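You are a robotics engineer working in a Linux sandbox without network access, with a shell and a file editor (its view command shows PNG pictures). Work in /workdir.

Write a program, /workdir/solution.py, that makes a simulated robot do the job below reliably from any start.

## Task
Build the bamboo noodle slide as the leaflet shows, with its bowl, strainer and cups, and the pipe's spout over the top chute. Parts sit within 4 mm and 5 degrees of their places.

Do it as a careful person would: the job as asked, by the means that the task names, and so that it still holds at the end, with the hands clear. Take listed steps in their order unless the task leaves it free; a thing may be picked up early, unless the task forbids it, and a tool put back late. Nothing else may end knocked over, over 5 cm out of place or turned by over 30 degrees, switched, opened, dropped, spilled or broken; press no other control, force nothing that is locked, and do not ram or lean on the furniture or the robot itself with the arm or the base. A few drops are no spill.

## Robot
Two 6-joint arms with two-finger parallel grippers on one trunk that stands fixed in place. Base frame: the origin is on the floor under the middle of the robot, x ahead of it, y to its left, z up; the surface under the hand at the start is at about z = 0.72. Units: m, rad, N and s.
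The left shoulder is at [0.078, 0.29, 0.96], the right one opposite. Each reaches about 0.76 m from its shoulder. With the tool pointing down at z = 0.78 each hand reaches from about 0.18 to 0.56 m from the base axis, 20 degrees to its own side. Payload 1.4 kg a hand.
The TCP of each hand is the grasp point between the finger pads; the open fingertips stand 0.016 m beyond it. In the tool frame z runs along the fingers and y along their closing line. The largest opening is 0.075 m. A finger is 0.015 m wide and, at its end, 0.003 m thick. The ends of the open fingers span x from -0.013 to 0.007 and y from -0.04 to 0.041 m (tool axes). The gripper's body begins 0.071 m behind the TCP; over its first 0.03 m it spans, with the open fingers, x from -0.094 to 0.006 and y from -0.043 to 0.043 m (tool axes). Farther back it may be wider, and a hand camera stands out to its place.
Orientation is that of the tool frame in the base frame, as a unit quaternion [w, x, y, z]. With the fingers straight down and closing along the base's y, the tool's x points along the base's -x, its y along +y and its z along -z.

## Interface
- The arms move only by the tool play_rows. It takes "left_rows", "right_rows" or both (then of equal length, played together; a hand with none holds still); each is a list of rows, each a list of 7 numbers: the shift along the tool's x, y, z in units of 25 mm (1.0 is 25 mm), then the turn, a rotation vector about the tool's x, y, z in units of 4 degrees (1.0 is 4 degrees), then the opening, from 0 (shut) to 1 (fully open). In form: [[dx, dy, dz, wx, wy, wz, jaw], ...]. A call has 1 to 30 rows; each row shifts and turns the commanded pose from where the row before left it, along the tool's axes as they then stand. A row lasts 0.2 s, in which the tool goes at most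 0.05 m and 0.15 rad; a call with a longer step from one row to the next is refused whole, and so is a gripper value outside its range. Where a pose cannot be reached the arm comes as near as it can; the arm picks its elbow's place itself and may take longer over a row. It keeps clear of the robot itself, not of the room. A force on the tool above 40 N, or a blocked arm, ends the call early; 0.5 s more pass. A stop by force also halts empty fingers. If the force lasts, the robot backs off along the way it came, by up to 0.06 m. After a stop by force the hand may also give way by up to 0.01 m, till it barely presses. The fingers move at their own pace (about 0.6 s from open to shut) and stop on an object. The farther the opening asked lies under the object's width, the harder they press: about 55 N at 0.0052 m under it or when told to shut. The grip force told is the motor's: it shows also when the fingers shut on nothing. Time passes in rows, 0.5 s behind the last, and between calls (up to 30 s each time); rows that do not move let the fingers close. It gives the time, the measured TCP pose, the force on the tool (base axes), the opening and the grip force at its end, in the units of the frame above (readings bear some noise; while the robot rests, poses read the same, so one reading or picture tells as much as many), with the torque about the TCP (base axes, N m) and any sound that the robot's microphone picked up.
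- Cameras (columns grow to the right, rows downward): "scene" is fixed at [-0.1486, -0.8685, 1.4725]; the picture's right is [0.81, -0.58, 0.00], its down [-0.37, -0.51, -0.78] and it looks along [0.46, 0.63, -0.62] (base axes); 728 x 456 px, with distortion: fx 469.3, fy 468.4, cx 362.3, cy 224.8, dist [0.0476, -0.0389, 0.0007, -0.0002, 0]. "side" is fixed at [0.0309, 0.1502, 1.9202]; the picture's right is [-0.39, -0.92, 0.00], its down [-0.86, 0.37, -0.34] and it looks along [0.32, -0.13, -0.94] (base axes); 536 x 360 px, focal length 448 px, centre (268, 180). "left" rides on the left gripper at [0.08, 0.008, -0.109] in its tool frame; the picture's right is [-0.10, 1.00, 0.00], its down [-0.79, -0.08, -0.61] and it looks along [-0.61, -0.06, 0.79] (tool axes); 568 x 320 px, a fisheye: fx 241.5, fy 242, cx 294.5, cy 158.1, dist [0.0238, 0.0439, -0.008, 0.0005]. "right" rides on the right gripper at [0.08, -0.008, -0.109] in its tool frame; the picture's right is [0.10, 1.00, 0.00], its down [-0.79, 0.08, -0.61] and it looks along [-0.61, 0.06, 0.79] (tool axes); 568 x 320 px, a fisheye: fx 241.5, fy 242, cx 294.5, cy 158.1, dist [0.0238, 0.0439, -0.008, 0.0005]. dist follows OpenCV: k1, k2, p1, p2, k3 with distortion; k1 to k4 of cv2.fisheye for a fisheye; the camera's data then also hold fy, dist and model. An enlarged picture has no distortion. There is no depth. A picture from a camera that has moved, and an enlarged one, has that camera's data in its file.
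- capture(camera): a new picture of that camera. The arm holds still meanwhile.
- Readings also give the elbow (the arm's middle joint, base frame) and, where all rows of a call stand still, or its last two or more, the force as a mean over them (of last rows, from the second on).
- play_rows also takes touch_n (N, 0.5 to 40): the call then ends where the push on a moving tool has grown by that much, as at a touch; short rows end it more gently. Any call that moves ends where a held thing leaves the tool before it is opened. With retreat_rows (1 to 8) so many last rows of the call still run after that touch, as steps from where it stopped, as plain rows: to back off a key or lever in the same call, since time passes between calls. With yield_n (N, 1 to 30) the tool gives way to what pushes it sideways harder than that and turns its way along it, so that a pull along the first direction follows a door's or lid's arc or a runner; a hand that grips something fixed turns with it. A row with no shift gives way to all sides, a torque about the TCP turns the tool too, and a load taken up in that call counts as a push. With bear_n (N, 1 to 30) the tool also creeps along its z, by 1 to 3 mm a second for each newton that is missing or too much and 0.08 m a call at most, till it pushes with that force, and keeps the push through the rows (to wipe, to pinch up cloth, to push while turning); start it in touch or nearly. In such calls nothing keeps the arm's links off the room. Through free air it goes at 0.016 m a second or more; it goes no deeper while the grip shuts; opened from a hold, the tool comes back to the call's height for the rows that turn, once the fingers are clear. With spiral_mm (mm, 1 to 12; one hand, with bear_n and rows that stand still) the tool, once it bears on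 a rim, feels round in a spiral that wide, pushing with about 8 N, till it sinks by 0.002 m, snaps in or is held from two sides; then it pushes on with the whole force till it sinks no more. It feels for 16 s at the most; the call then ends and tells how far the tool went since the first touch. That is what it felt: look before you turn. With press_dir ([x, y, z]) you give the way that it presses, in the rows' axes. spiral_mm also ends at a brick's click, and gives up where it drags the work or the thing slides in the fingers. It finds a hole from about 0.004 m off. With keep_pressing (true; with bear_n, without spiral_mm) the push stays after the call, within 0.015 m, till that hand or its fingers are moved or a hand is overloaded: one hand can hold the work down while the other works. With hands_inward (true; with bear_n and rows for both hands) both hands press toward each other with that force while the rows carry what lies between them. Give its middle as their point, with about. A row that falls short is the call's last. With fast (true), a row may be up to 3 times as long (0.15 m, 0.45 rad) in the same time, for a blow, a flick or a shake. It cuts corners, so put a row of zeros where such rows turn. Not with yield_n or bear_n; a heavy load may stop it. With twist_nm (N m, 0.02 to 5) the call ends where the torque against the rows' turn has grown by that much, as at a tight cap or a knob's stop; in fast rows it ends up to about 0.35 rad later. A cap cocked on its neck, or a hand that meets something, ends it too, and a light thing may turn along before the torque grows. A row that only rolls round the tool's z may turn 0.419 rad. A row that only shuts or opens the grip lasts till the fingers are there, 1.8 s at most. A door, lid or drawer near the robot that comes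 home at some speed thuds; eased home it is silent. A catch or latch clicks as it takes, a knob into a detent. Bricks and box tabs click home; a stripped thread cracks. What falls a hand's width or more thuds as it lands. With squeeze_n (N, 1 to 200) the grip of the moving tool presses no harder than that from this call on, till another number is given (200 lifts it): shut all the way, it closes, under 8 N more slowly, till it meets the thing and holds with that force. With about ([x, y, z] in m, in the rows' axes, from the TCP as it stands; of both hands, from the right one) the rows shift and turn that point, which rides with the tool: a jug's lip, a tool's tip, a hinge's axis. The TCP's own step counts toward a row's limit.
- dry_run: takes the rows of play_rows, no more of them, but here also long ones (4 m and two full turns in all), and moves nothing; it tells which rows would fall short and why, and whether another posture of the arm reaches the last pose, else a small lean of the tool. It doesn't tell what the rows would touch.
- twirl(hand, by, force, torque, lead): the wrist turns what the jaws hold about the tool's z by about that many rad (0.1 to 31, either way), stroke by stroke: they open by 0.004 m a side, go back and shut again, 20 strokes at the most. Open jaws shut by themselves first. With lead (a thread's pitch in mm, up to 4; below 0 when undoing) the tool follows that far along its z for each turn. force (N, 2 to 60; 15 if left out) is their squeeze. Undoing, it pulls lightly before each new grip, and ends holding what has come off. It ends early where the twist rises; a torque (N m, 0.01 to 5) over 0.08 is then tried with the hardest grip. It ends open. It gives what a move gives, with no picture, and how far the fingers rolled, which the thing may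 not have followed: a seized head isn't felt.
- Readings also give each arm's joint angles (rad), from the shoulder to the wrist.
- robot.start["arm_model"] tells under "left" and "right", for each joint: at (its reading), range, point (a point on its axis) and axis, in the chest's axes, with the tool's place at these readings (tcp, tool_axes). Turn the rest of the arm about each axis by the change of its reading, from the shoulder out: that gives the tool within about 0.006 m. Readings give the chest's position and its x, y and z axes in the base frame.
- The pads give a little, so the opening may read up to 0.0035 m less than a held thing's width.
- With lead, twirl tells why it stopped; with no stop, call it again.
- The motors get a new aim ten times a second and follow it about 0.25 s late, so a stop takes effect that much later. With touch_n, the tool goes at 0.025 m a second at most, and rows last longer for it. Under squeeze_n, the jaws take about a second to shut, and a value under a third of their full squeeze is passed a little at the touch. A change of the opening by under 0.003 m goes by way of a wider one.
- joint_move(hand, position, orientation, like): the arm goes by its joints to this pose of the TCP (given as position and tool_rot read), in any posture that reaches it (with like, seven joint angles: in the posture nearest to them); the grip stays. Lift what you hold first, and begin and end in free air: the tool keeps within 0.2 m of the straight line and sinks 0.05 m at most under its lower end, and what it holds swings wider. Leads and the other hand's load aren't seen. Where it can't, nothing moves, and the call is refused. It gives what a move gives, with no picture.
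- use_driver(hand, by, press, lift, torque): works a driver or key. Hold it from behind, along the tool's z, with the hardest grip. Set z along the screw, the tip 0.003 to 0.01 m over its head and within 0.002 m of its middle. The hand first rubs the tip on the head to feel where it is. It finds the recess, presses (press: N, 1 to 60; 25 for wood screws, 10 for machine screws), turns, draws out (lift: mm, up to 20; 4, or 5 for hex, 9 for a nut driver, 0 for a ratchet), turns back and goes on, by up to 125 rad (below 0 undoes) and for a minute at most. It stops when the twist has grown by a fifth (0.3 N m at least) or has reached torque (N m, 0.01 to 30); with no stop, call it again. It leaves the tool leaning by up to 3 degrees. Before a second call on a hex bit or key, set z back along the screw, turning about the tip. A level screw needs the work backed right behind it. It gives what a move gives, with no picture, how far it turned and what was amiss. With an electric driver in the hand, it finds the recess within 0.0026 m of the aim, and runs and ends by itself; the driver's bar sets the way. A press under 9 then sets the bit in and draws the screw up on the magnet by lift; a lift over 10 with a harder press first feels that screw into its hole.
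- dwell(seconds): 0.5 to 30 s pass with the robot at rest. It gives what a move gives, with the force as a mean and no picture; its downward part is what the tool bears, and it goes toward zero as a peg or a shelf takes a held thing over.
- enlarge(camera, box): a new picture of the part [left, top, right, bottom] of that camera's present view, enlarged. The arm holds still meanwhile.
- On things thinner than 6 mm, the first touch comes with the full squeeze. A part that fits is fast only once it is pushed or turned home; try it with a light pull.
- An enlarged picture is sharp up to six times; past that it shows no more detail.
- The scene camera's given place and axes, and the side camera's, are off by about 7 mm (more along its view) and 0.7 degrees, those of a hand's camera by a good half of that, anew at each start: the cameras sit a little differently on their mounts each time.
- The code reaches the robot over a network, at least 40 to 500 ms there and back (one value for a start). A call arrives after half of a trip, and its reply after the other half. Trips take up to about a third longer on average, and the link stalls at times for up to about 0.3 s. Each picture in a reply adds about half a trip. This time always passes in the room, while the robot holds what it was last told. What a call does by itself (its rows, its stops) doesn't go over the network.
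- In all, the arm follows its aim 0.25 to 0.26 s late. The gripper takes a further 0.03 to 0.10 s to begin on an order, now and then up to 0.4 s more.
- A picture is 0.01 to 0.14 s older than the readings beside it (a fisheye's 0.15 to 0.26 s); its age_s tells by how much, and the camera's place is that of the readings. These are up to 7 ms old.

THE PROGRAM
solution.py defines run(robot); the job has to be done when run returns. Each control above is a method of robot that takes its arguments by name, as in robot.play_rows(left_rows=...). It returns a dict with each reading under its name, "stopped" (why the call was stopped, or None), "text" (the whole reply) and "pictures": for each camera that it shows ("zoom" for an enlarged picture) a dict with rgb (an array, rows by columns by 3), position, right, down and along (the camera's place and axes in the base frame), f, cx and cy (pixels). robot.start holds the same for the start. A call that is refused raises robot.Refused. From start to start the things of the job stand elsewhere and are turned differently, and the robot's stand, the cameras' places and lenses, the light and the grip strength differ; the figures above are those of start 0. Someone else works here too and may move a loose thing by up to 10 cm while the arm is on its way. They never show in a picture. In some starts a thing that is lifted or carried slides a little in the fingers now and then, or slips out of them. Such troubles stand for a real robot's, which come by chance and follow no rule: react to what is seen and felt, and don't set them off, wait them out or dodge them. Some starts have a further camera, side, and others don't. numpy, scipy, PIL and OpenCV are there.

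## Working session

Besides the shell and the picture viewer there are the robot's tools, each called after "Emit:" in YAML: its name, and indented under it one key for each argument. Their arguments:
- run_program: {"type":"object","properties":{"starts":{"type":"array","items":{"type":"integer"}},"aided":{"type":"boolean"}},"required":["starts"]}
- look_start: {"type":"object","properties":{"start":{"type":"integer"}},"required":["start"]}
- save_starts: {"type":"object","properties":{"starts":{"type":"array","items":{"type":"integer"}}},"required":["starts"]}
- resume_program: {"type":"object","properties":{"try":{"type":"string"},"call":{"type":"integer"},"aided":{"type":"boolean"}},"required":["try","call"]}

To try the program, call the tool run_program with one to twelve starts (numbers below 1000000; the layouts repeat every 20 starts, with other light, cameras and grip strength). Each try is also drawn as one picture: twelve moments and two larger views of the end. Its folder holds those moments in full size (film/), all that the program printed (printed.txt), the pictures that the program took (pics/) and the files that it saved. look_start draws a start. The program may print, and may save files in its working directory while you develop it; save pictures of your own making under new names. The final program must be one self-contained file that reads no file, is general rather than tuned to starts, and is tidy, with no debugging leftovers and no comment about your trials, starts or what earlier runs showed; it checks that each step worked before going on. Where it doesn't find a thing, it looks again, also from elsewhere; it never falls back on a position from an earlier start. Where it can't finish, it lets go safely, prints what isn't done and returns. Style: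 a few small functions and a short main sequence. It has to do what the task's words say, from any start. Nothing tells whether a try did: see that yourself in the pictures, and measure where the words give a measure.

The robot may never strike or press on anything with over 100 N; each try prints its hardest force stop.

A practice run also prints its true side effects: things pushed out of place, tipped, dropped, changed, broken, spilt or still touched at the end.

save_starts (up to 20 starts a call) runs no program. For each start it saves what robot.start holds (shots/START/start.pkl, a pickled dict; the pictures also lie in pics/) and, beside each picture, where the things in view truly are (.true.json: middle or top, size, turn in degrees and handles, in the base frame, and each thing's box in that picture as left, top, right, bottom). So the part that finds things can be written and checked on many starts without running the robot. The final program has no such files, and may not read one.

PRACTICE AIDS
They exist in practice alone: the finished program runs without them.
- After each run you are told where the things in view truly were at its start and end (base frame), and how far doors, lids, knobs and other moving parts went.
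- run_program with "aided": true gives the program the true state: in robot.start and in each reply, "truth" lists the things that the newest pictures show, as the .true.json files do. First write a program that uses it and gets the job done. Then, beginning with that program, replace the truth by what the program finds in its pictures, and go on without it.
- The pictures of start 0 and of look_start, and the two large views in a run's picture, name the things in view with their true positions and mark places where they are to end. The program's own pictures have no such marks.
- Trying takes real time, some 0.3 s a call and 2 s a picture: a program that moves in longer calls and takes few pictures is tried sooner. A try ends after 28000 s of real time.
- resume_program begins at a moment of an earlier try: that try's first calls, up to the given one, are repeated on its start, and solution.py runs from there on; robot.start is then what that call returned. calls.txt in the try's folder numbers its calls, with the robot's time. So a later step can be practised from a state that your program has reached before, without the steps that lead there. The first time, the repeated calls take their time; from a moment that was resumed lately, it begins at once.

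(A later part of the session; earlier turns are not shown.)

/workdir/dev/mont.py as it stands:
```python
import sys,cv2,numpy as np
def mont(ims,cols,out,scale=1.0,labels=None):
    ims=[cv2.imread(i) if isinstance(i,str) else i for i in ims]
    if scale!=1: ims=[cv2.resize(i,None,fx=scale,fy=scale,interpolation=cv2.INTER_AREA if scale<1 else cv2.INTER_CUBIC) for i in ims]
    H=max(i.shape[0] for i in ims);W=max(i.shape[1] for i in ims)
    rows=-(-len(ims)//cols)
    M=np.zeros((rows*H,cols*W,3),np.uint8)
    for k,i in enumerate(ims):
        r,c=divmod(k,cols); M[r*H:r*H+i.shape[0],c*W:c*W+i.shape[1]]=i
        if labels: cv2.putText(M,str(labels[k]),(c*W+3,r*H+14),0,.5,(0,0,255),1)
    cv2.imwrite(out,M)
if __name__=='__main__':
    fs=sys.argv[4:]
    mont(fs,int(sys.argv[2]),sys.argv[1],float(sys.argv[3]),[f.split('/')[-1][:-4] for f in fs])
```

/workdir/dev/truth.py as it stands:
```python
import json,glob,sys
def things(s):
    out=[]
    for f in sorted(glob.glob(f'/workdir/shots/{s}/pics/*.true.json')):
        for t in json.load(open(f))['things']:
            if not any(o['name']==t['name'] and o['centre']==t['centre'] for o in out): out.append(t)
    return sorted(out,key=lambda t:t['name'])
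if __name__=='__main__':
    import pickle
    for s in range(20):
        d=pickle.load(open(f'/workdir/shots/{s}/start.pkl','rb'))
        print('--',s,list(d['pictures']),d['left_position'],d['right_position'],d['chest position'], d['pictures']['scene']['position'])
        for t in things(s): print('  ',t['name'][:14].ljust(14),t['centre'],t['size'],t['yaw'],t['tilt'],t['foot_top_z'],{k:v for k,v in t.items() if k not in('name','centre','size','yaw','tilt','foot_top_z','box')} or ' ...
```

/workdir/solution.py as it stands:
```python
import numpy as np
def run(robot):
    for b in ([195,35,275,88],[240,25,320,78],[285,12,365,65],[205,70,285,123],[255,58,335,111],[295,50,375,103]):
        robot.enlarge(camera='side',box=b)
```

View /workdir/v/m.png

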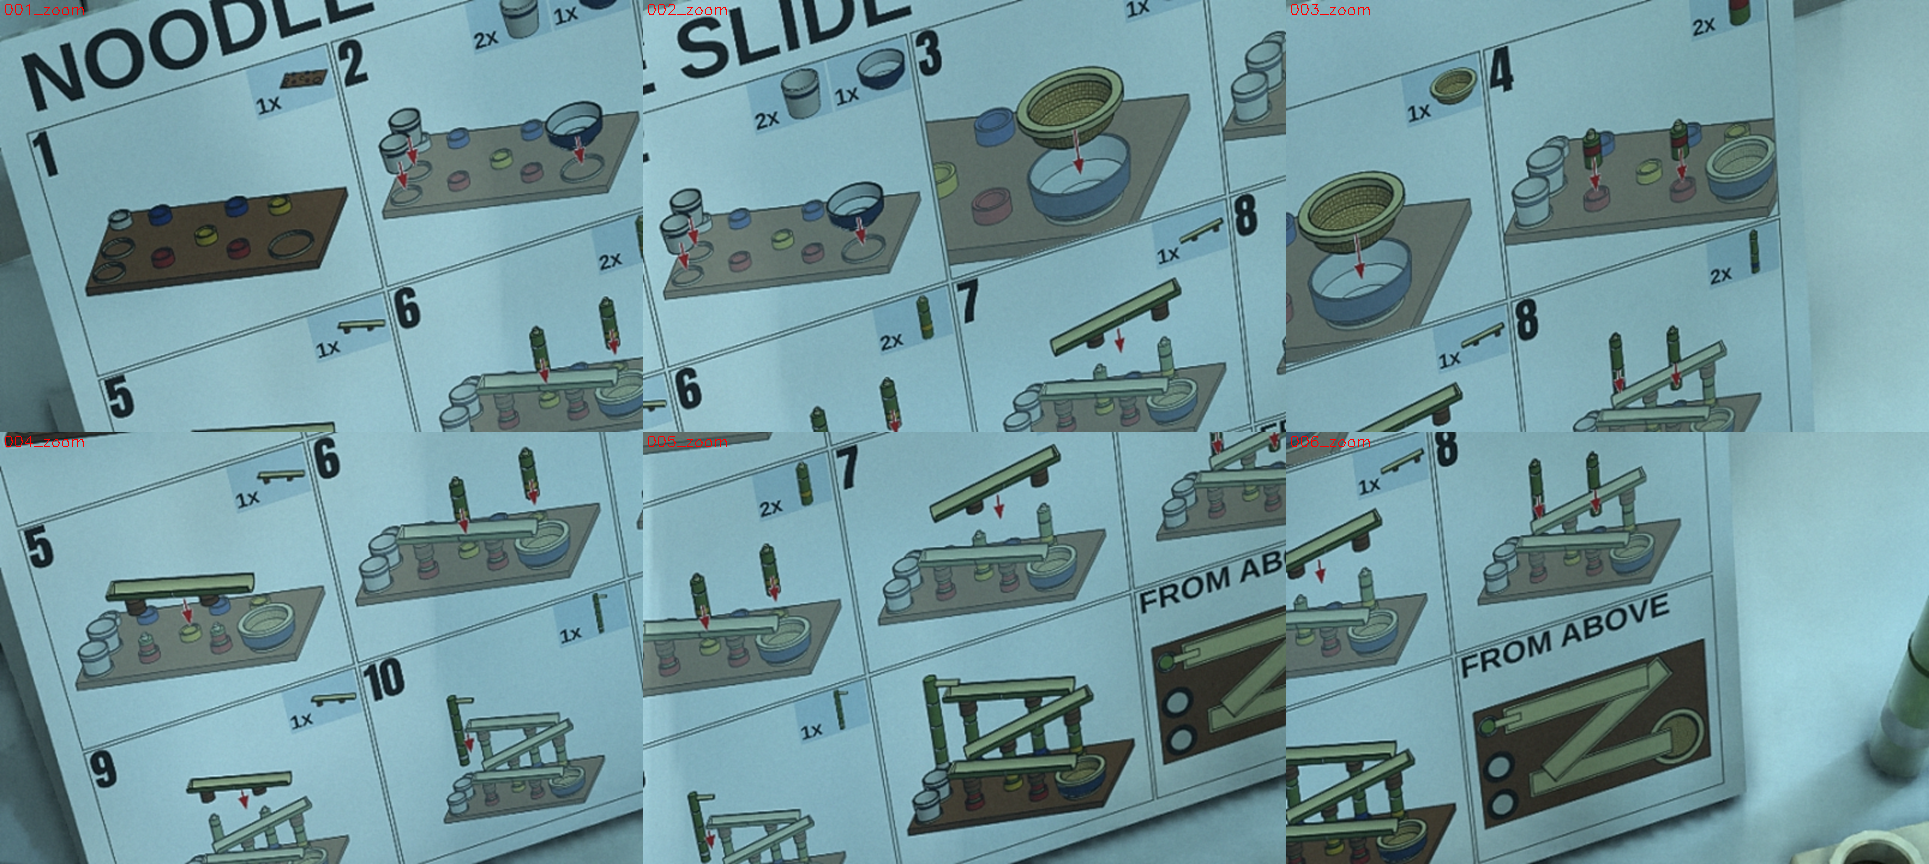

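```bash
cd /workdir; cat > dev/cam.py <<'E'
import numpy as np, cv2
def project(c,P):
    R=np.array([c['right'],c['down'],c['along']]); X=(np.asarray(P,float)-c['position'])@R.T
    f=c['f'];fy=c.get('fy',f)
    if c.get('model')=='fisheye':
        r=np.hypot(X[...,0],X[...,1]); th=np.arctan2(r,X[...,2]); k=c['dist']; t2=th*th
        s=th*(1+t2*(k[0]+t2*(k[1]+t2*(k[2]+t2*k[3]))))/np.maximum(r,1e-9); x=X[...,0]*s;y=X[...,1]*s
    else:
        x=X[...,0]/X[...,2];y=X[...,1]/X[...,2]
        if 'dist' in c:
            k1,k2,p1,p2,k3=c['dist'];r2=x*x+y*y;s=1+r2*(k1+r2*(k2+r2*k3))
            x,y=x*s+2*p1*x*y+p2*(r2+2*x*x),y*s+p1*(r2+2*y*y)+2*p2*x*y
    return np.stack([f*x+c['cx'],fy*y+c['cy']],-1)
E
python3 - <<'E'
import sys; sys.path.insert(0,'dev')
from cam import *; from mont import mont; import pickle
ims=[]
for s in range(20):
    d=pickle.load(open(f'shots/{s}/start.pkl','rb')); c=d['pictures']['side']
    X,Y=np.meshgrid(np.linspace(.95,.15,280),np.linspace(.65,-.75,490),indexing='ij')
    uv=project(c,np.stack([X,Y,X*0+.74],-1)).astype('f4')
    ims.append(cv2.remap(c['rgb'][:,:,::-1],uv[...,0],uv[...,1],cv2.INTER_CUBIC))
mont(ims,4,'v/m.png',1,list(range(20)))
E
```

```text
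(no output)
```

View /workdir/v/m.png

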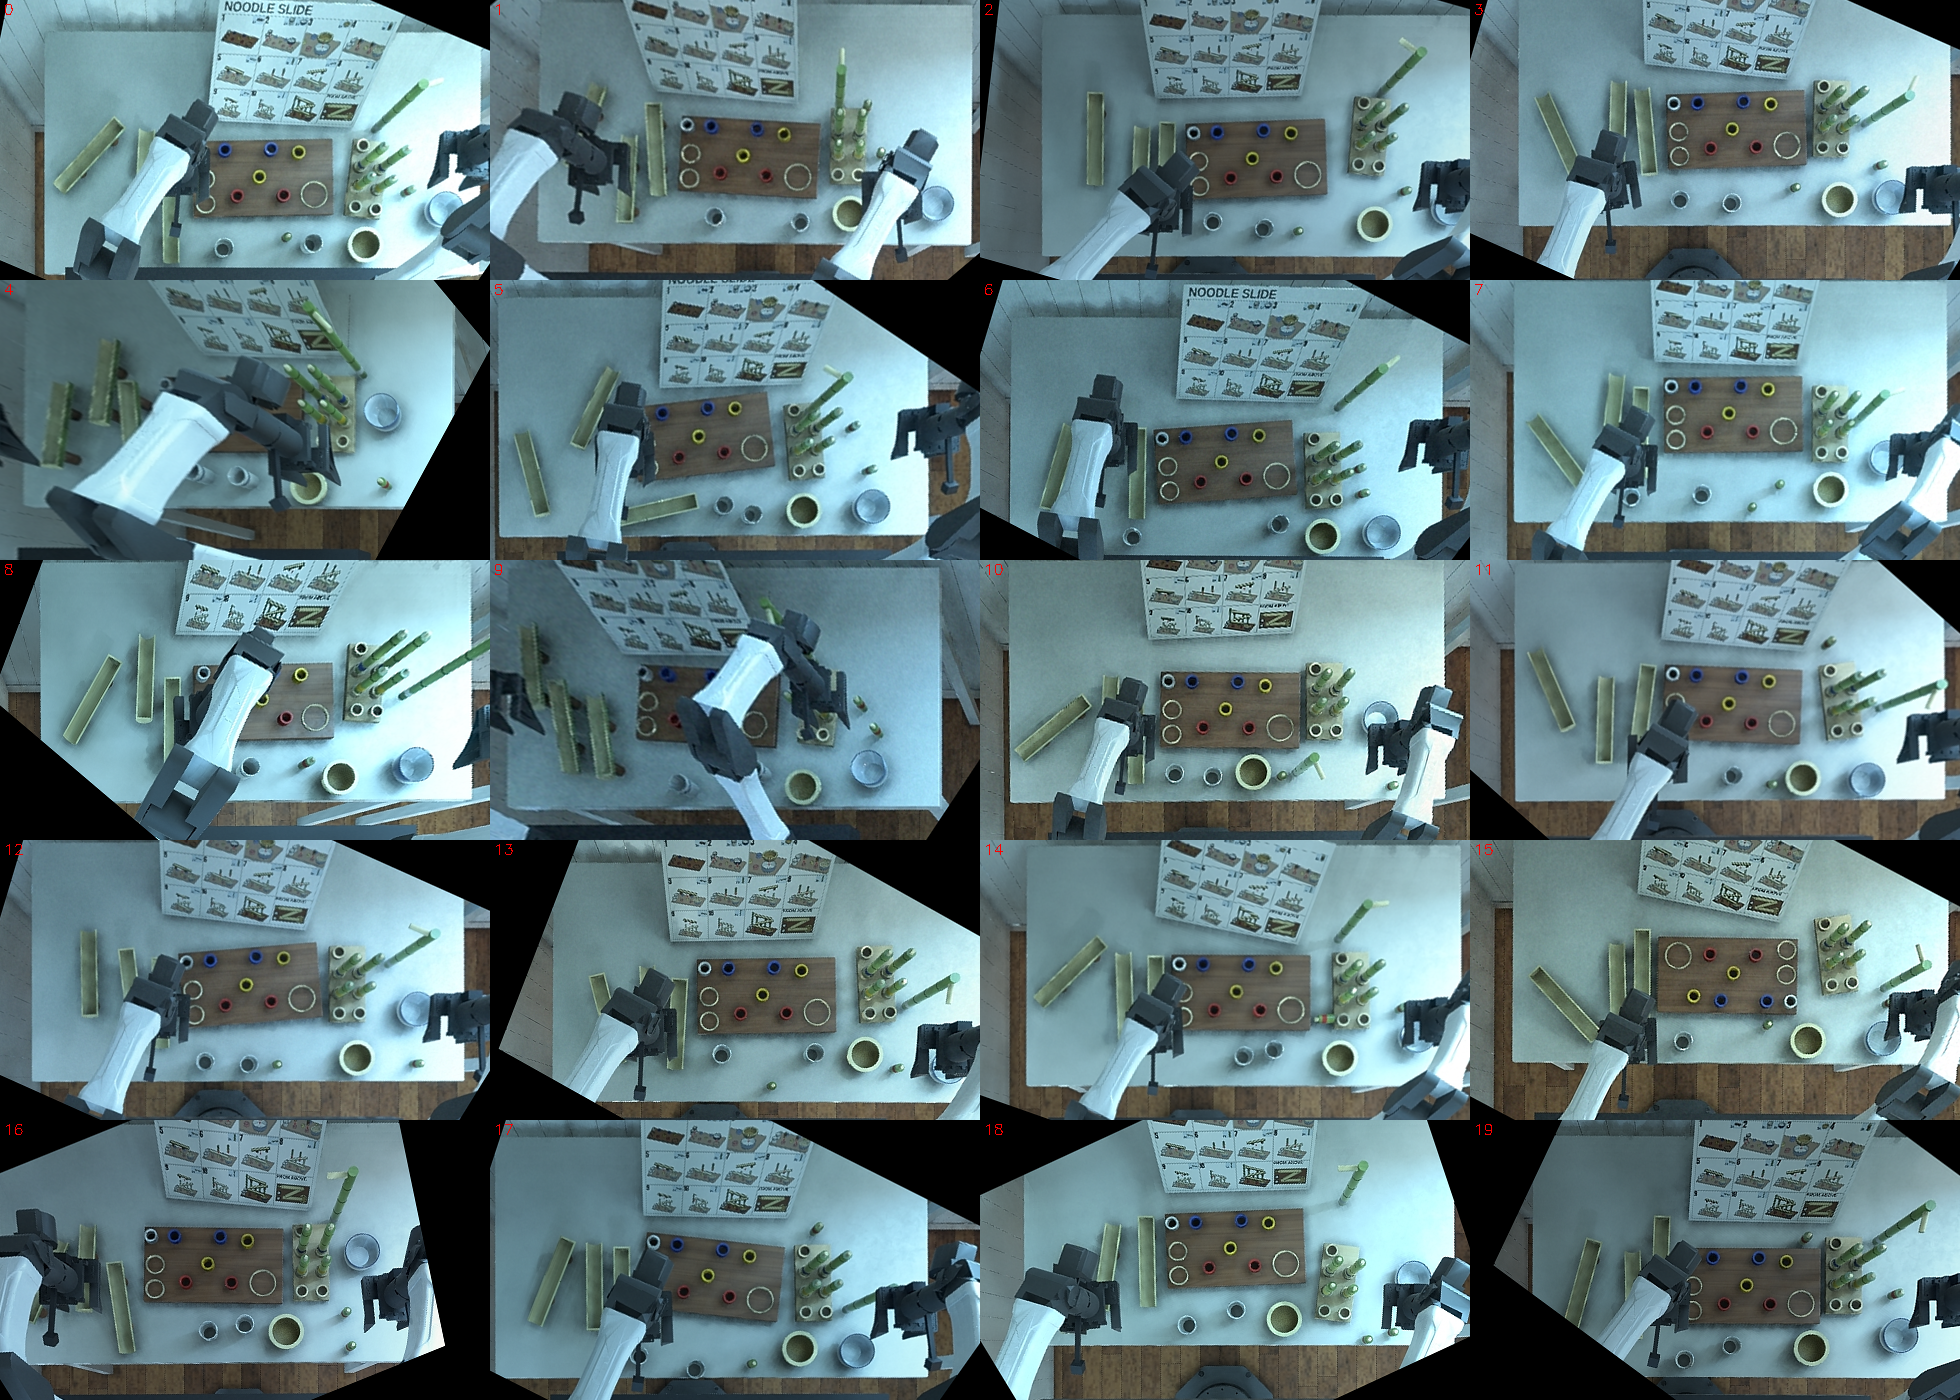

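```bash
cd /workdir
python3 - <<'E'
import pickle,numpy as np
from scipy.spatial.transform import Rotation as Rot
np.set_printoptions(precision=4,suppress=True,linewidth=150)
# bring the model to a canonical posture
for s in (0,1,2,7):
  d=pickle.load(open(f'shots/{s}/start.pkl','rb'))
  for h in('left','right'):
    m=d['arm_model'][h]; q0=np.array(m['at']); P=np.array(m['point']+[m['tcp']]); A=np.array(m['axis']); T=np.array(m['tool_axes']).T
    q=np.array([0,0,0,0,0,np.pi/2,0])
    for i in range(7):
        if i==2: continue
        R=Rot.from_rotvec(A[i]/np.linalg.norm(A[i])*(q[i]-q0[i])).as_matrix()
        P[i+1:]=(P[i+1:]-P[i])@R.T+P[i]; A[i+1:]=A[i+1:]@R.T; T=R@T
    if s==0: print(h);print(P);print(A);print(T)
    else: print(P[[3,4,5,6,7]].ravel())
E
```

```text
left
[[ 0.06    0.3    -0.0409]
 [ 0.08    0.2999  0.    ]
 [ 0.08    0.2999  0.    ]
 [ 0.08    0.3     0.264 ]
 [ 0.0201  0.2999  0.509 ]
 [-0.0194  0.3001  0.583 ]
 [ 0.0201  0.3     0.6183]
 [ 0.0641  0.3     0.7493]]
[[ 0.      0.     -1.    ]
 [-0.      1.      0.    ]
 [ 0.      0.      0.    ]
 [-0.      1.     -0.    ]
 [-0.      1.      0.    ]
 [-1.     -0.     -0.    ]
 [-0.0001 -0.     -1.    ]]
[[ 1.0001  0.0001  0.0001]
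 [-0.0001  1.      0.    ]
 [-0.      0.      1.    ]]
right
[[ 0.06   -0.3    -0.0409]
 [ 0.08   -0.3     0.    ]
 [ 0.08   -0.3     0.    ]
 [ 0.0801 -0.3     0.264 ]
 [ 0.02   -0.3     0.5089]
 [-0.0195 -0.3     0.583 ]
 [ 0.02   -0.3001  0.6182]
 [ 0.0641 -0.3     0.7493]]
[[ 0.  0.  1.]
 [-0.  1.  0.]
 [ 0.  0.  0.]
 [-0.  1.  0.]
 [-0.  1.  0.]
 [ 1.  0. -0.]
 [ 0. -0.  1.]]
[[ 1.      0.0001  0.    ]
 [ 0.      1.     -0.    ]
 [ 0.     -0.      1.    ]]
[ 0.08    0.3     0.264   0.0199  0.3     0.5091 -0.0195  0.2999  0.5831  0.02    0.3     0.6184  0.064   0.3     0.7494]
[ 0.08   -0.3     0.264   0.02   -0.3     0.5091 -0.0196 -0.3     0.5831  0.02   -0.2999  0.6184  0.064  -0.3     0.7494]
[ 0.08    0.2999  0.264   0.0201  0.2999  0.509  -0.0194  0.3     0.583   0.0201  0.3     0.6183  0.0641  0.2999  0.7492]
[ 0.08   -0.3     0.264   0.02   -0.3     0.509  -0.0195 -0.2999  0.583   0.0199 -0.3     0.6183  0.064  -0.3     0.7493]
[ 0.0801  0.3     0.264   0.02    0.3     0.509  -0.0194  0.3     0.583   0.0201  0.3     0.6183  0.0641  0.3     0.7493]
[ 0.08   -0.3     0.264   0.0201 -0.3     0.509  -0.0195 -0.3     0.583   0.02   -0.3     0.6183  0.064  -0.3     0.7492]
```

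```bash
cd /workdir; cat > dev/kin.py <<'E'
import numpy as np
from scipy.spatial.transform import Rotation as Rot
SIDE={'left':1.0,'right':-1.0}
LOW=np.array([-2.583,-1.536,0.035,-1.536,0.035,-2.059]); HIGH=np.array([3.019,2.059,3.054,1.536,3.107,2.059])
def rot(axis,a):
    a=np.asarray(a,float); c,s=np.cos(a),np.sin(a); T=np.zeros(a.shape+(4,4)); T[...,3,3]=T[...,axis,axis]=1
    i,j=(axis+1)%3,(axis+2)%3; T[...,i,i]=T[...,j,j]=c; T[...,j,i]=s; T[...,i,j]=-s; return T
def shift(x,y,z):
    T=np.eye(4);T[:3,3]=x,y,z;return T
def links(hand,q):
    q=np.asarray(q,float); s=-SIDE[hand]
    a=shift(.06,-.3*s,.96)@rot(2,s*q[...,0])
    b=a@shift(.02,0,0)@rot(1,q[...,1])
    c=b@shift(0,0,.264)@rot(1,q[...,2])
    d=c@shift(-.06,0,.245)@rot(1,q[...,3])
    e=d@shift(0,0,.074)@rot(0,s*(q[...,4]-np.pi/2))
    f=e@rot(2,s*q[...,5])@shift(.044,0,.1663)
    return a,b,c,d,e,f
def fk(hand,q): return links(hand,q)[-1]
def ik(hand,T):
    s=-SIDE[hand]; R=T[...,:3,:3]
    W=T[...,:3,3]-.044*R[...,0]-.1663*R[...,2]-[.06,-.3*s,.96]
    a1=np.arctan2(W[...,1],W[...,0]); M=rot(2,-a1)[...,:3,:3]@R
    pitch=np.arctan2(M[...,0,2],M[...,2,2])%(2*np.pi)
    a5=-np.arcsin(np.clip(M[...,1,2],-1,1)); a6=np.arctan2(M[...,1,0],M[...,1,1])
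    r=np.hypot(W[...,0],W[...,1])-.02-.074*np.sin(pitch); z=W[...,2]-.074*np.cos(pitch)
    L1,L2=.264,np.hypot(.06,.245)
    with np.errstate(invalid='ignore'): bend=np.arccos((r*r+z*z-L1*L1-L2*L2)/(2*L1*L2))
    q2=np.arctan2(r,z)-np.arctan2(L2*np.sin(bend),L1+L2*np.cos(bend)); q3=bend+np.arctan2(.06,.245)
    return np.stack([s*a1,q2,q3,pitch-q2-q3,s*a5+np.pi/2,s*a6],-1)
def pose(r,h):
    T=np.eye(4); T[:3,3]=r[h+'_position']; T[:3,:3]=Rot.from_quat(r[h+'_tool_rot'],scalar_first=True).as_matrix(); return T
def joints(r,h): return np.delete(np.array(r[h+'_joint angles']),2)
def row(A,B,jaw):
    D=np.linalg.inv(A)@B
    return [*(D[:3,3]/.025),*(Rot.from_matrix(D[:3,:3]).as_rotvec()/np.radians(4)),jaw]
def tool(p,az,tilt,roll):
    return shift(*p)@rot(2,az)@rot(1,np.pi-tilt)@rot(2,roll)
E
cat > dev/exp1.py <<'E'
import pickle,time
def run(robot):
    log=[]; rng=np.random.default_rng(1); cmd={h:pose(robot.start,h) for h in SIDE}
    def rec(tag,h,r):
        log.append(dict(tag=tag,h=h,cmd=cmd[h].copy(),wall=time.time(),r={k:v for k,v in r.items()})); return r
    def go(h,q):
        q0=ik(h,cmd[h]); n=int(max(np.abs(q-q0).max()/.07,2))+1
        Ts=[cmd[h]]+list(fk(h,q0+(q-q0)*np.linspace(0,1,n+1)[1:,None]))
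        rows=[row(a,b,1) for a,b in zip(Ts,Ts[1:])]
        cmd[h]=Ts[-1]
        for i in range(0,n,30): r=robot.play_rows(**{h+'_rows':rows[i:i+30]})
        return rec('go',h,r)
    pts=np.array([[0,0,.016,1],[.1,0,-.1,1],[-.09,.06,-.07,1],[-.09,-.06,-.07,1],[-.04,0,-.2,1],[0,.06,-.04,1],[0,-.06,-.04,1]]).T
    def ok(h,q):
        P=fk(h,q)@pts
        return np.all(P[2]>.80) and np.all((P[1]>-.29)|(P[2]>.93)) and np.all(P[0]<.6) and np.all(P[0]>.2)
    park={h:np.array([-.6,0.,1.6,1.3,1.57,0]) for h in SIDE}
    go('right',park['right'])
    for h in('left','right'):
        n=0
        if h=='right': go(h,np.array([.3,0,1.45,1.3,1.57,0]))
        while n<22:
            p=[rng.uniform(.3,.55),rng.uniform(-.22,.1),rng.uniform(.83,.96)]
            az=np.arctan2(p[1]-.3*SIDE[h],p[0]-.06)+rng.uniform(-.6,.6)
            T=tool(p,az,rng.uniform(-.1,.8),rng.uniform(-1.6,1.6)); q=ik(h,T)
            if not(np.all(q>LOW+.06) and np.all(q<HIGH-.06) and q[2]>.55): continue
            C=T@[.08,0,-.109,1]; d=T[:3,:3]@[-.4,0,.9]; g=C[:3]+d*(.74-C[2])/d[2]
            if d[2]>-.4 or abs(g[0]-.46)>.12 or abs(g[1]+.1)>.15: continue
            q0=ik(h,cmd[h])
            if not all(ok(h,q0+(q-q0)*t) for t in np.linspace(0,1,20)[3:]): continue
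            go(h,q); n+=1
            rec('pic',h,robot.capture(camera=h))
            if n%4==0:
                for k in range(3):
                    D=np.linalg.inv(pose(log[-1 if k else -2]['r'],h))@T
                    B=cmd[h]@D; rw=row(cmd[h],B,1); cmd[h]=B
                    rec('fix',h,robot.play_rows(**{h+'_rows':[rw]}))
                rec('pic',h,robot.capture(camera=h))
        go(h,np.array([.3,0,1.45,1.3,1.57,0])); go(h,park[h])
    rec('pic','left',robot.capture(camera='scene'))
    pickle.dump(log,open('log.pkl','wb'))
E
cat dev/kin.py dev/exp1.py > solution.py; python3 - <<'E'
import sys; sys.path.insert(0,'dev')
from kin import *; import pickle
for s in range(3):
  d=pickle.load(open(f'shots/{s}/start.pkl','rb'))
  for h in SIDE: print((fk(h,joints(d,h))-pose(d,h)).round(4)[:3].ravel(), (ik(h,pose(d,h))-joints(d,h)).round(3))
E
```

```text
[ 0.      0.001   0.0008 -0.0001  0.001  -0.     -0.0007 -0.0002 -0.0008
 -0.0007  0.      0.0002] [-0.001  0.001 -0.     0.     0.     0.   ]
[-0.      0.0001 -0.0003 -0.      0.0001  0.      0.0016 -0.      0.0004
  0.0016 -0.      0.0001] [ 0.001 -0.001  0.002 -0.002  0.001  0.001]
[-0.      0.001  -0.0034 -0.0005  0.001  -0.      0.0014  0.0004  0.0034
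  0.0014 -0.     -0.0007] [ 0.    -0.001 -0.001 -0.001 -0.     0.001]
[ 0.      0.001   0.0005  0.0001  0.001  -0.      0.0012 -0.0001 -0.0005
  0.0012 -0.     -0.0001] [ 0.001 -0.001  0.     0.     0.001  0.   ]
[-0.      0.      0.0009  0.0001  0.      0.      0.0008  0.0002 -0.0009
  0.0008 -0.     -0.    ] [ 0.     0.001 -0.001  0.    -0.001  0.   ]
[ 0.      0.001   0.0013  0.0004  0.001  -0.     -0.0012 -0.0003 -0.0014
 -0.0012  0.     -0.0001] [-0.    -0.     0.     0.002 -0.    -0.001]
```

Emit:
run_program:
  starts: [0]

```text
start 0: the program ran to its end; ended at 241 s after 141 calls; force stops 0; side effects: none; picture: runs/005_start0/film.png
truly, at the start (base frame, m): noodle slide base middle [0.433, -0.099, 0.737], turned -89.0 degrees; short red banded post middle [0.394, -0.509, 0.748], turned -167.0 degrees; short red banded post middle [0.261, -0.162, 0.748], turned -88.0 degrees; bamboo chute middle [0.314, 0.164, 0.748], turned -179.0 degrees; medium yellow banded post middle [0.407, -0.365, 0.787], turned -97.0 degrees; medium yellow banded post middle [0.4, -0.422, 0.787], turned -97.0 degrees; bamboo chute middle [0.438, 0.236, 0.748], turned -2.0 degrees; tall blue banded post middle [0.465, -0.372, 0.812], turned -97.0 degrees; tall blue banded post middle [0.458, -0.429, 0.812], turned -97.0 degrees; bamboo chute middle [0.483, 0.391, 0.748], turned 135.0 degrees; bamboo water pipe middle [0.584, -0.444, 0.838], turned -71.0 degrees; blue drip bowl middle [0.34, -0.605, 0.741], turned -102.0 degrees; woven strainer middle [0.241, -0.384, 0.737], turned -82.0 degrees; white dipping cup middle [0.229, 0.015, 0.745], turned 31.0 degrees; white dipping cup middle [0.241, -0.232, 0.745], turned -3.0 degrees; cane holder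 middle [0.432, -0.397, 0.734], turned -97.0 degrees
truly, at the end (base frame, m): noodle slide base middle [0.433, -0.099, 0.737], turned -89.0 degrees; short red banded post middle [0.394, -0.509, 0.748], turned -167.0 degrees; short red banded post middle [0.261, -0.162, 0.748], turned -88.0 degrees; bamboo chute middle [0.314, 0.164, 0.748], turned -179.0 degrees; medium yellow banded post middle [0.407, -0.365, 0.787], turned -97.0 degrees; medium yellow banded post middle [0.4, -0.422, 0.787], turned -97.0 degrees; bamboo chute middle [0.438, 0.236, 0.748], turned -2.0 degrees; tall blue banded post middle [0.465, -0.372, 0.812], turned -97.0 degrees; tall blue banded post middle [0.458, -0.429, 0.812], turned -97.0 degrees; bamboo chute middle [0.483, 0.391, 0.748], turned 135.0 degrees; bamboo water pipe middle [0.584, -0.444, 0.838], turned -71.0 degrees; blue drip bowl middle [0.34, -0.605, 0.741], turned -102.0 degrees; woven strainer middle [0.241, -0.384, 0.737], turned -82.0 degrees; white dipping cup middle [0.229, 0.015, 0.745], turned 31.0 degrees; white dipping cup middle [0.241, -0.232, 0.745], turned -3.0 degrees; cane holder middle [0.432, -0.397, 0.734], turned -97.0 degrees
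```

```bash
ls /workdir/runs/005_start0
```

```text
calls.txt
film
film.png
log.pkl
pics
printed.txt
solution.py
```

```bash
cd /workdir; python3 - <<'E'
import sys; sys.path.insert(0,'dev')
from kin import *; import pickle; from mont import mont
np.set_printoptions(precision=1,suppress=True,linewidth=170)
L=pickle.load(open('runs/005_start0/log.pkl','rb'))
t=0;w=L[0]['wall']
for e in L[:50]:
    r=e['r'];h=e['h']
    if e['tag']!='pic':
        T=pose(r,h);C=e['cmd']
        print(e['tag'],h[0],'dt %.1f wall %.1f'%(r['time']-t,e['wall']-w),(T[:3,3]-C[:3,3])*1e3,np.degrees(Rot.from_matrix(T[:3,:3]@C[:3,:3].T).as_rotvec()),(joints(r,h)-ik(h,C))*1e3,r[h+'_contact_force'],r['stopped'] or '',[k[:30] for k in r if 'reach' in k] or ''); t=r['time']
    elif e is L[2] or e is L[4]: print('pic wall %.1f'%(e['wall']-w), list(r))
    w=e['wall']
ims=[e['r']['pictures'][e['h']]['rgb'][:,:,::-1] for e in L[:-1] if e['tag']=='pic']
mont(ims[::3][:16],4,'v/m.png',.8)
E
```

```text
go r dt 2.3 wall 0.0 [ 5.1 -4.9 -0.3] [-0.8 -0.1  1.3] [  3.  17. -17. -10.   6. -23.] [3.9, -0.5, 2.2]  
go l dt 2.5 wall 2.1 [-4.4  6.3  4. ] [0.6 0.7 1.5] [ -7.4 -21.9  25.   11.9   3.9  18.3] [-5.3, 3.7, -2.0]  
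pic wall 1.8 ['stopped', 'text', 'taken', 'pictures']
go l dt 3.2 wall 2.2 [-0.9 -1.5 -5.7] [0.1 1.2 2.1] [ -3.2  25.8 -16.2   8.  -10.2  33.2] [4.9, -4.5, 1.5]  
pic wall 2.3 ['stopped', 'text', 'taken', 'pictures']
go l dt 4.1 wall 2.0 [-2.1  0.3  5.7] [-0.6 -0.8 -2.1] [  5.2 -29.5  25.  -15.    1.9 -31.1] [-7.8, 7.1, -3.3]  
go l dt 8.5 wall 5.5 [-6.2  2.3  6.7] [0.4 0.6 1.4] [  7.7 -26.6  18.8  12.3  14.4  31.6] [-4.7, 3.6, -0.1]  
fix l dt 1.1 wall 0.5 [-6.6  3.5  3.9] [0.8 0.7 0.8] [  6.4 -22.5  19.9  17.9  11.8  17.9] [-9.0, 6.8, -1.8]  
fix l dt 0.9 wall 0.5 [-6.2  3.3  1.8] [ 0.9  0.7 -0.2] [  2.6 -16.5  12.7  23.7   4.6  -1.1] [-8.5, 7.1, -2.1]  
fix l dt 0.8 wall 0.5 [-5.1  2.6  0.6] [ 0.8  0.6 -0.9] [  2.1 -11.2  10.6  21.7  -0.8 -13. ] [-6.7, 5.4, -2.1]  
go l dt 8.3 wall 5.0 [ 0.4  2.  -6.7] [ 1.3  1.3 -1.5] [ -7.3  25.5 -16.4  17.1 -16.2 -27.6] [3.9, -5.2, 0.1]  
go l dt 2.8 wall 1.7 [ 1.4 -1.1  5.6] [-0.3 -2.   0.7] [  6.1 -27.7  28.4 -31.7  19.2  13.9] [-7.0, 3.4, -2.1]  
go l dt 4.3 wall 2.1 [-2.9  3.  -8.2] [ 1.   1.9 -1.4] [ -5.9  25.4 -15.3  22.7 -12.6 -28.4] [6.0, -2.2, -0.6]  
go l dt 8.3 wall 5.2 [-1.1  2.9  4.8] [-1.5  0.3  1.8] [ -6.3 -30.1  33.2 -19.6 -12.3  28.8] [-4.4, 8.0, -1.3]  
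fix l dt 1.0 wall 0.6 [-0.5  1.7  5.1] [-1.3  0.2  1. ] [ -5.6 -29.1  29.7 -16.5 -12.1  14.5] [-3.3, 8.1, -1.0]  
fix l dt 0.9 wall 0.5 [-0.   0.4  5.8] [-0.9 -0.  -0.2] [ -2.6 -24.7  21.  -11.5  -8.1  -5.5] [-3.6, 6.3, -1.8]  
fix l dt 0.9 wall 0.6 [ 0.  -0.6  6.4] [-0.8 -0.2 -0.5] [ -0.2 -20.6  12.3  -5.3  -4.7  -9.5] [-2.2, 4.6, -0.5]  
go l dt 2.7 wall 1.3 [ 2.9 -2.8 -7.6] [ 0.3 -0.3  1.6] [  5.5  27.4 -13.2 -13.7  15.9  30.6] [5.5, -5.3, 1.1]  
go l dt 5.8 wall 2.7 [ 0.9  0.9 -3.4] [ 1.6  0.2 -1.8] [  5.7  21.5 -17.8  18.3   9.6 -32.8] [4.4, -3.3, 1.7]  
go l dt 3.1 wall 1.4 [-1.3  4.1  6. ] [ 0.8  0.2 -1.1] [ -5.6 -20.7  -4.7  39.7 -11.4 -23.8] [-0.5, 1.6, 1.2]  
go l dt 3.4 wall 1.7 [-1.1 -6.1  6.7] [-1.9 -1.1  1. ] [  6.3 -30.   24.9 -31.4  -8.4  26.3] [-6.1, 5.4, 0.3]  
fix l dt 1.1 wall 0.6 [-3.7 -3.5  5.1] [-1.2 -0.5  0.4] [  6.2 -27.   26.  -16.9  -9.8  16.8] [-7.0, 4.1, -0.2]  
fix l dt 0.8 wall 0.6 [-4.6 -1.2  5.2] [-0.4  0.1 -0.5] [  6.4 -20.4  14.1   3.1  -7.2  -3.3] [-4.5, 4.0, 0.0]  
fix l dt 0.9 wall 0.5 [-3.1 -1.2  5.3] [-0.1  0.1 -1. ] [  4.7 -13.9  -1.1  14.   -6.2 -12.8] [0.1, -0.8, 1.2]  
go l dt 2.4 wall 1.2 [-0.1 -0.7 -1.9] [ 0.5  1.2 -0.6] [ -4.8  19.7 -19.4  18.5 -13.5 -10.2] [4.8, -3.9, 0.4]  
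go l dt 4.7 wall 2.2 [1.9 5.1 3.9] [ 0.  -1.3 -1.4] [ -5.4 -25.5  26.7 -17.3  12.3 -32.4] [-4.4, 5.4, -0.3]  
go l dt 2.4 wall 1.3 [ 4.2 -0.3  7.5] [-0.9 -1.1  2. ] [ -4.3 -27.2  20.1 -15.4   9.7  30. ] [-5.5, 7.8, -1.0]  
go l dt 3.4 wall 2.0 [ -4.6   8.  -23.7] [ 2.6  2.1 -1. ] [ -4.5  24.   27.4   7.1  -9.4 -19.2] [1.6, 0.7, -2.2]  
fix l dt 1.0 wall 0.5 [ -5.2   8.2 -27.7] [ 3.3  2.4 -0.7] [ -2.6  27.7  29.7  11.7  -6.4 -12. ] [0.6, 1.0, -3.5]  
fix l dt 1.4 wall 0.8 [ -2.7   4.5 -19.5] [2.3 1.6 0. ] [-0.4 24.8  9.7 14.5  1.1 -1.1] [1.8, -2.6, -1.6]  
fix l dt 0.8 wall 1.5 [  0.    1.  -11.2] [1.2 0.8 0.7] [-0.1 20.9 -4.3  6.9  6.6  8.7] [6.1, -9.4, 1.9]  
go l dt 2.2 wall 1.2 [ 5.9 -4.8  8.5] [-0.9 -2.5  1.6] [  3.4 -29.4  11.9 -28.4  11.5  30.4] [-3.7, 3.6, -1.0]  
```

View /workdir/v/m.png

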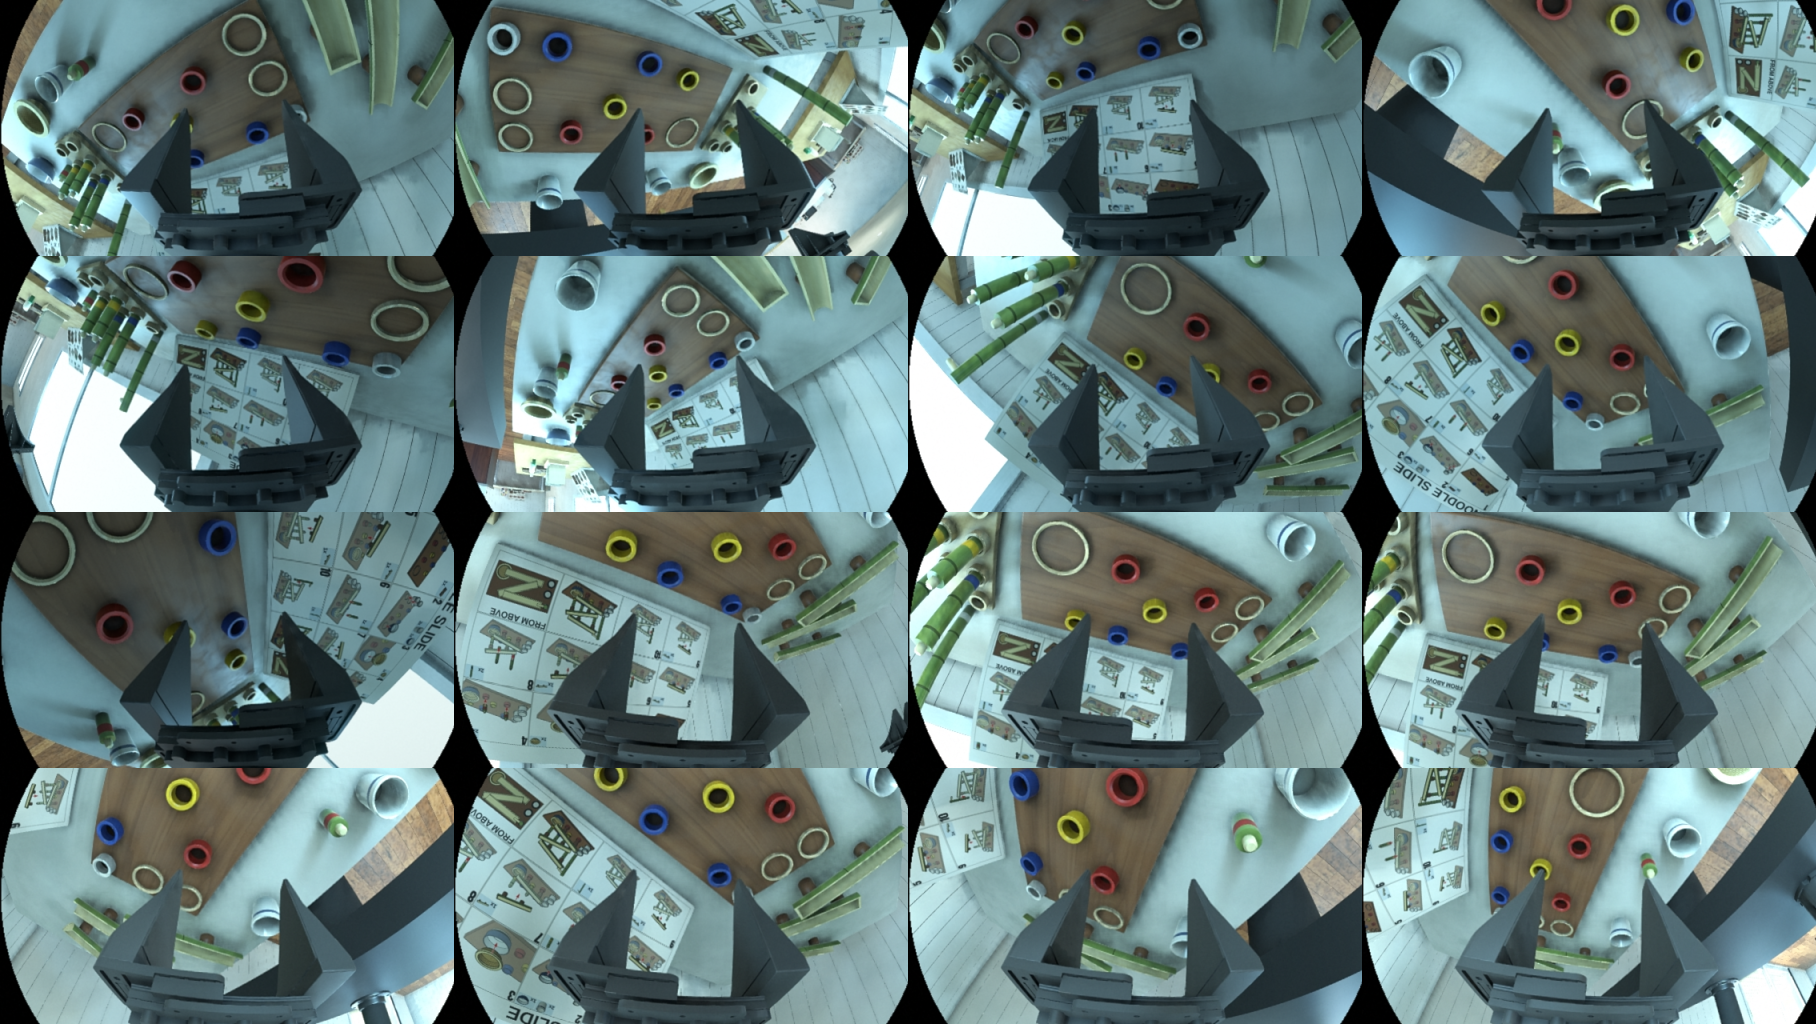

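```bash
cd /workdir
python3 - <<'E'
import sys; sys.path.insert(0,'dev')
from cam import *; import json; from mont import mont
def load(p):
    c={k:(np.array(v) if isinstance(v,list) else v) for k,v in json.load(open(p+'.json')).items()}; c['rgb']=cv2.imread(p+'.png'); return c
c=load('runs/002_start0/pics/002_zoom')
a=np.radians(-89);ims=[]
for z in(.755,.736):
    V,U=np.meshgrid(np.arange(260,-260,-1)*.0005,np.arange(-460,460)*.0005,indexing='ij')
    P=np.stack([.433+U*np.cos(a)-V*np.sin(a),-.099+U*np.sin(a)+V*np.cos(a),U*0+z],-1)
    uv=project(c,P).astype('f4'); ims.append(cv2.remap(c['rgb'],uv[...,0],uv[...,1],cv2.INTER_CUBIC))
mont(ims,2,'v/m.png')
E
```

```text
(no output)
```

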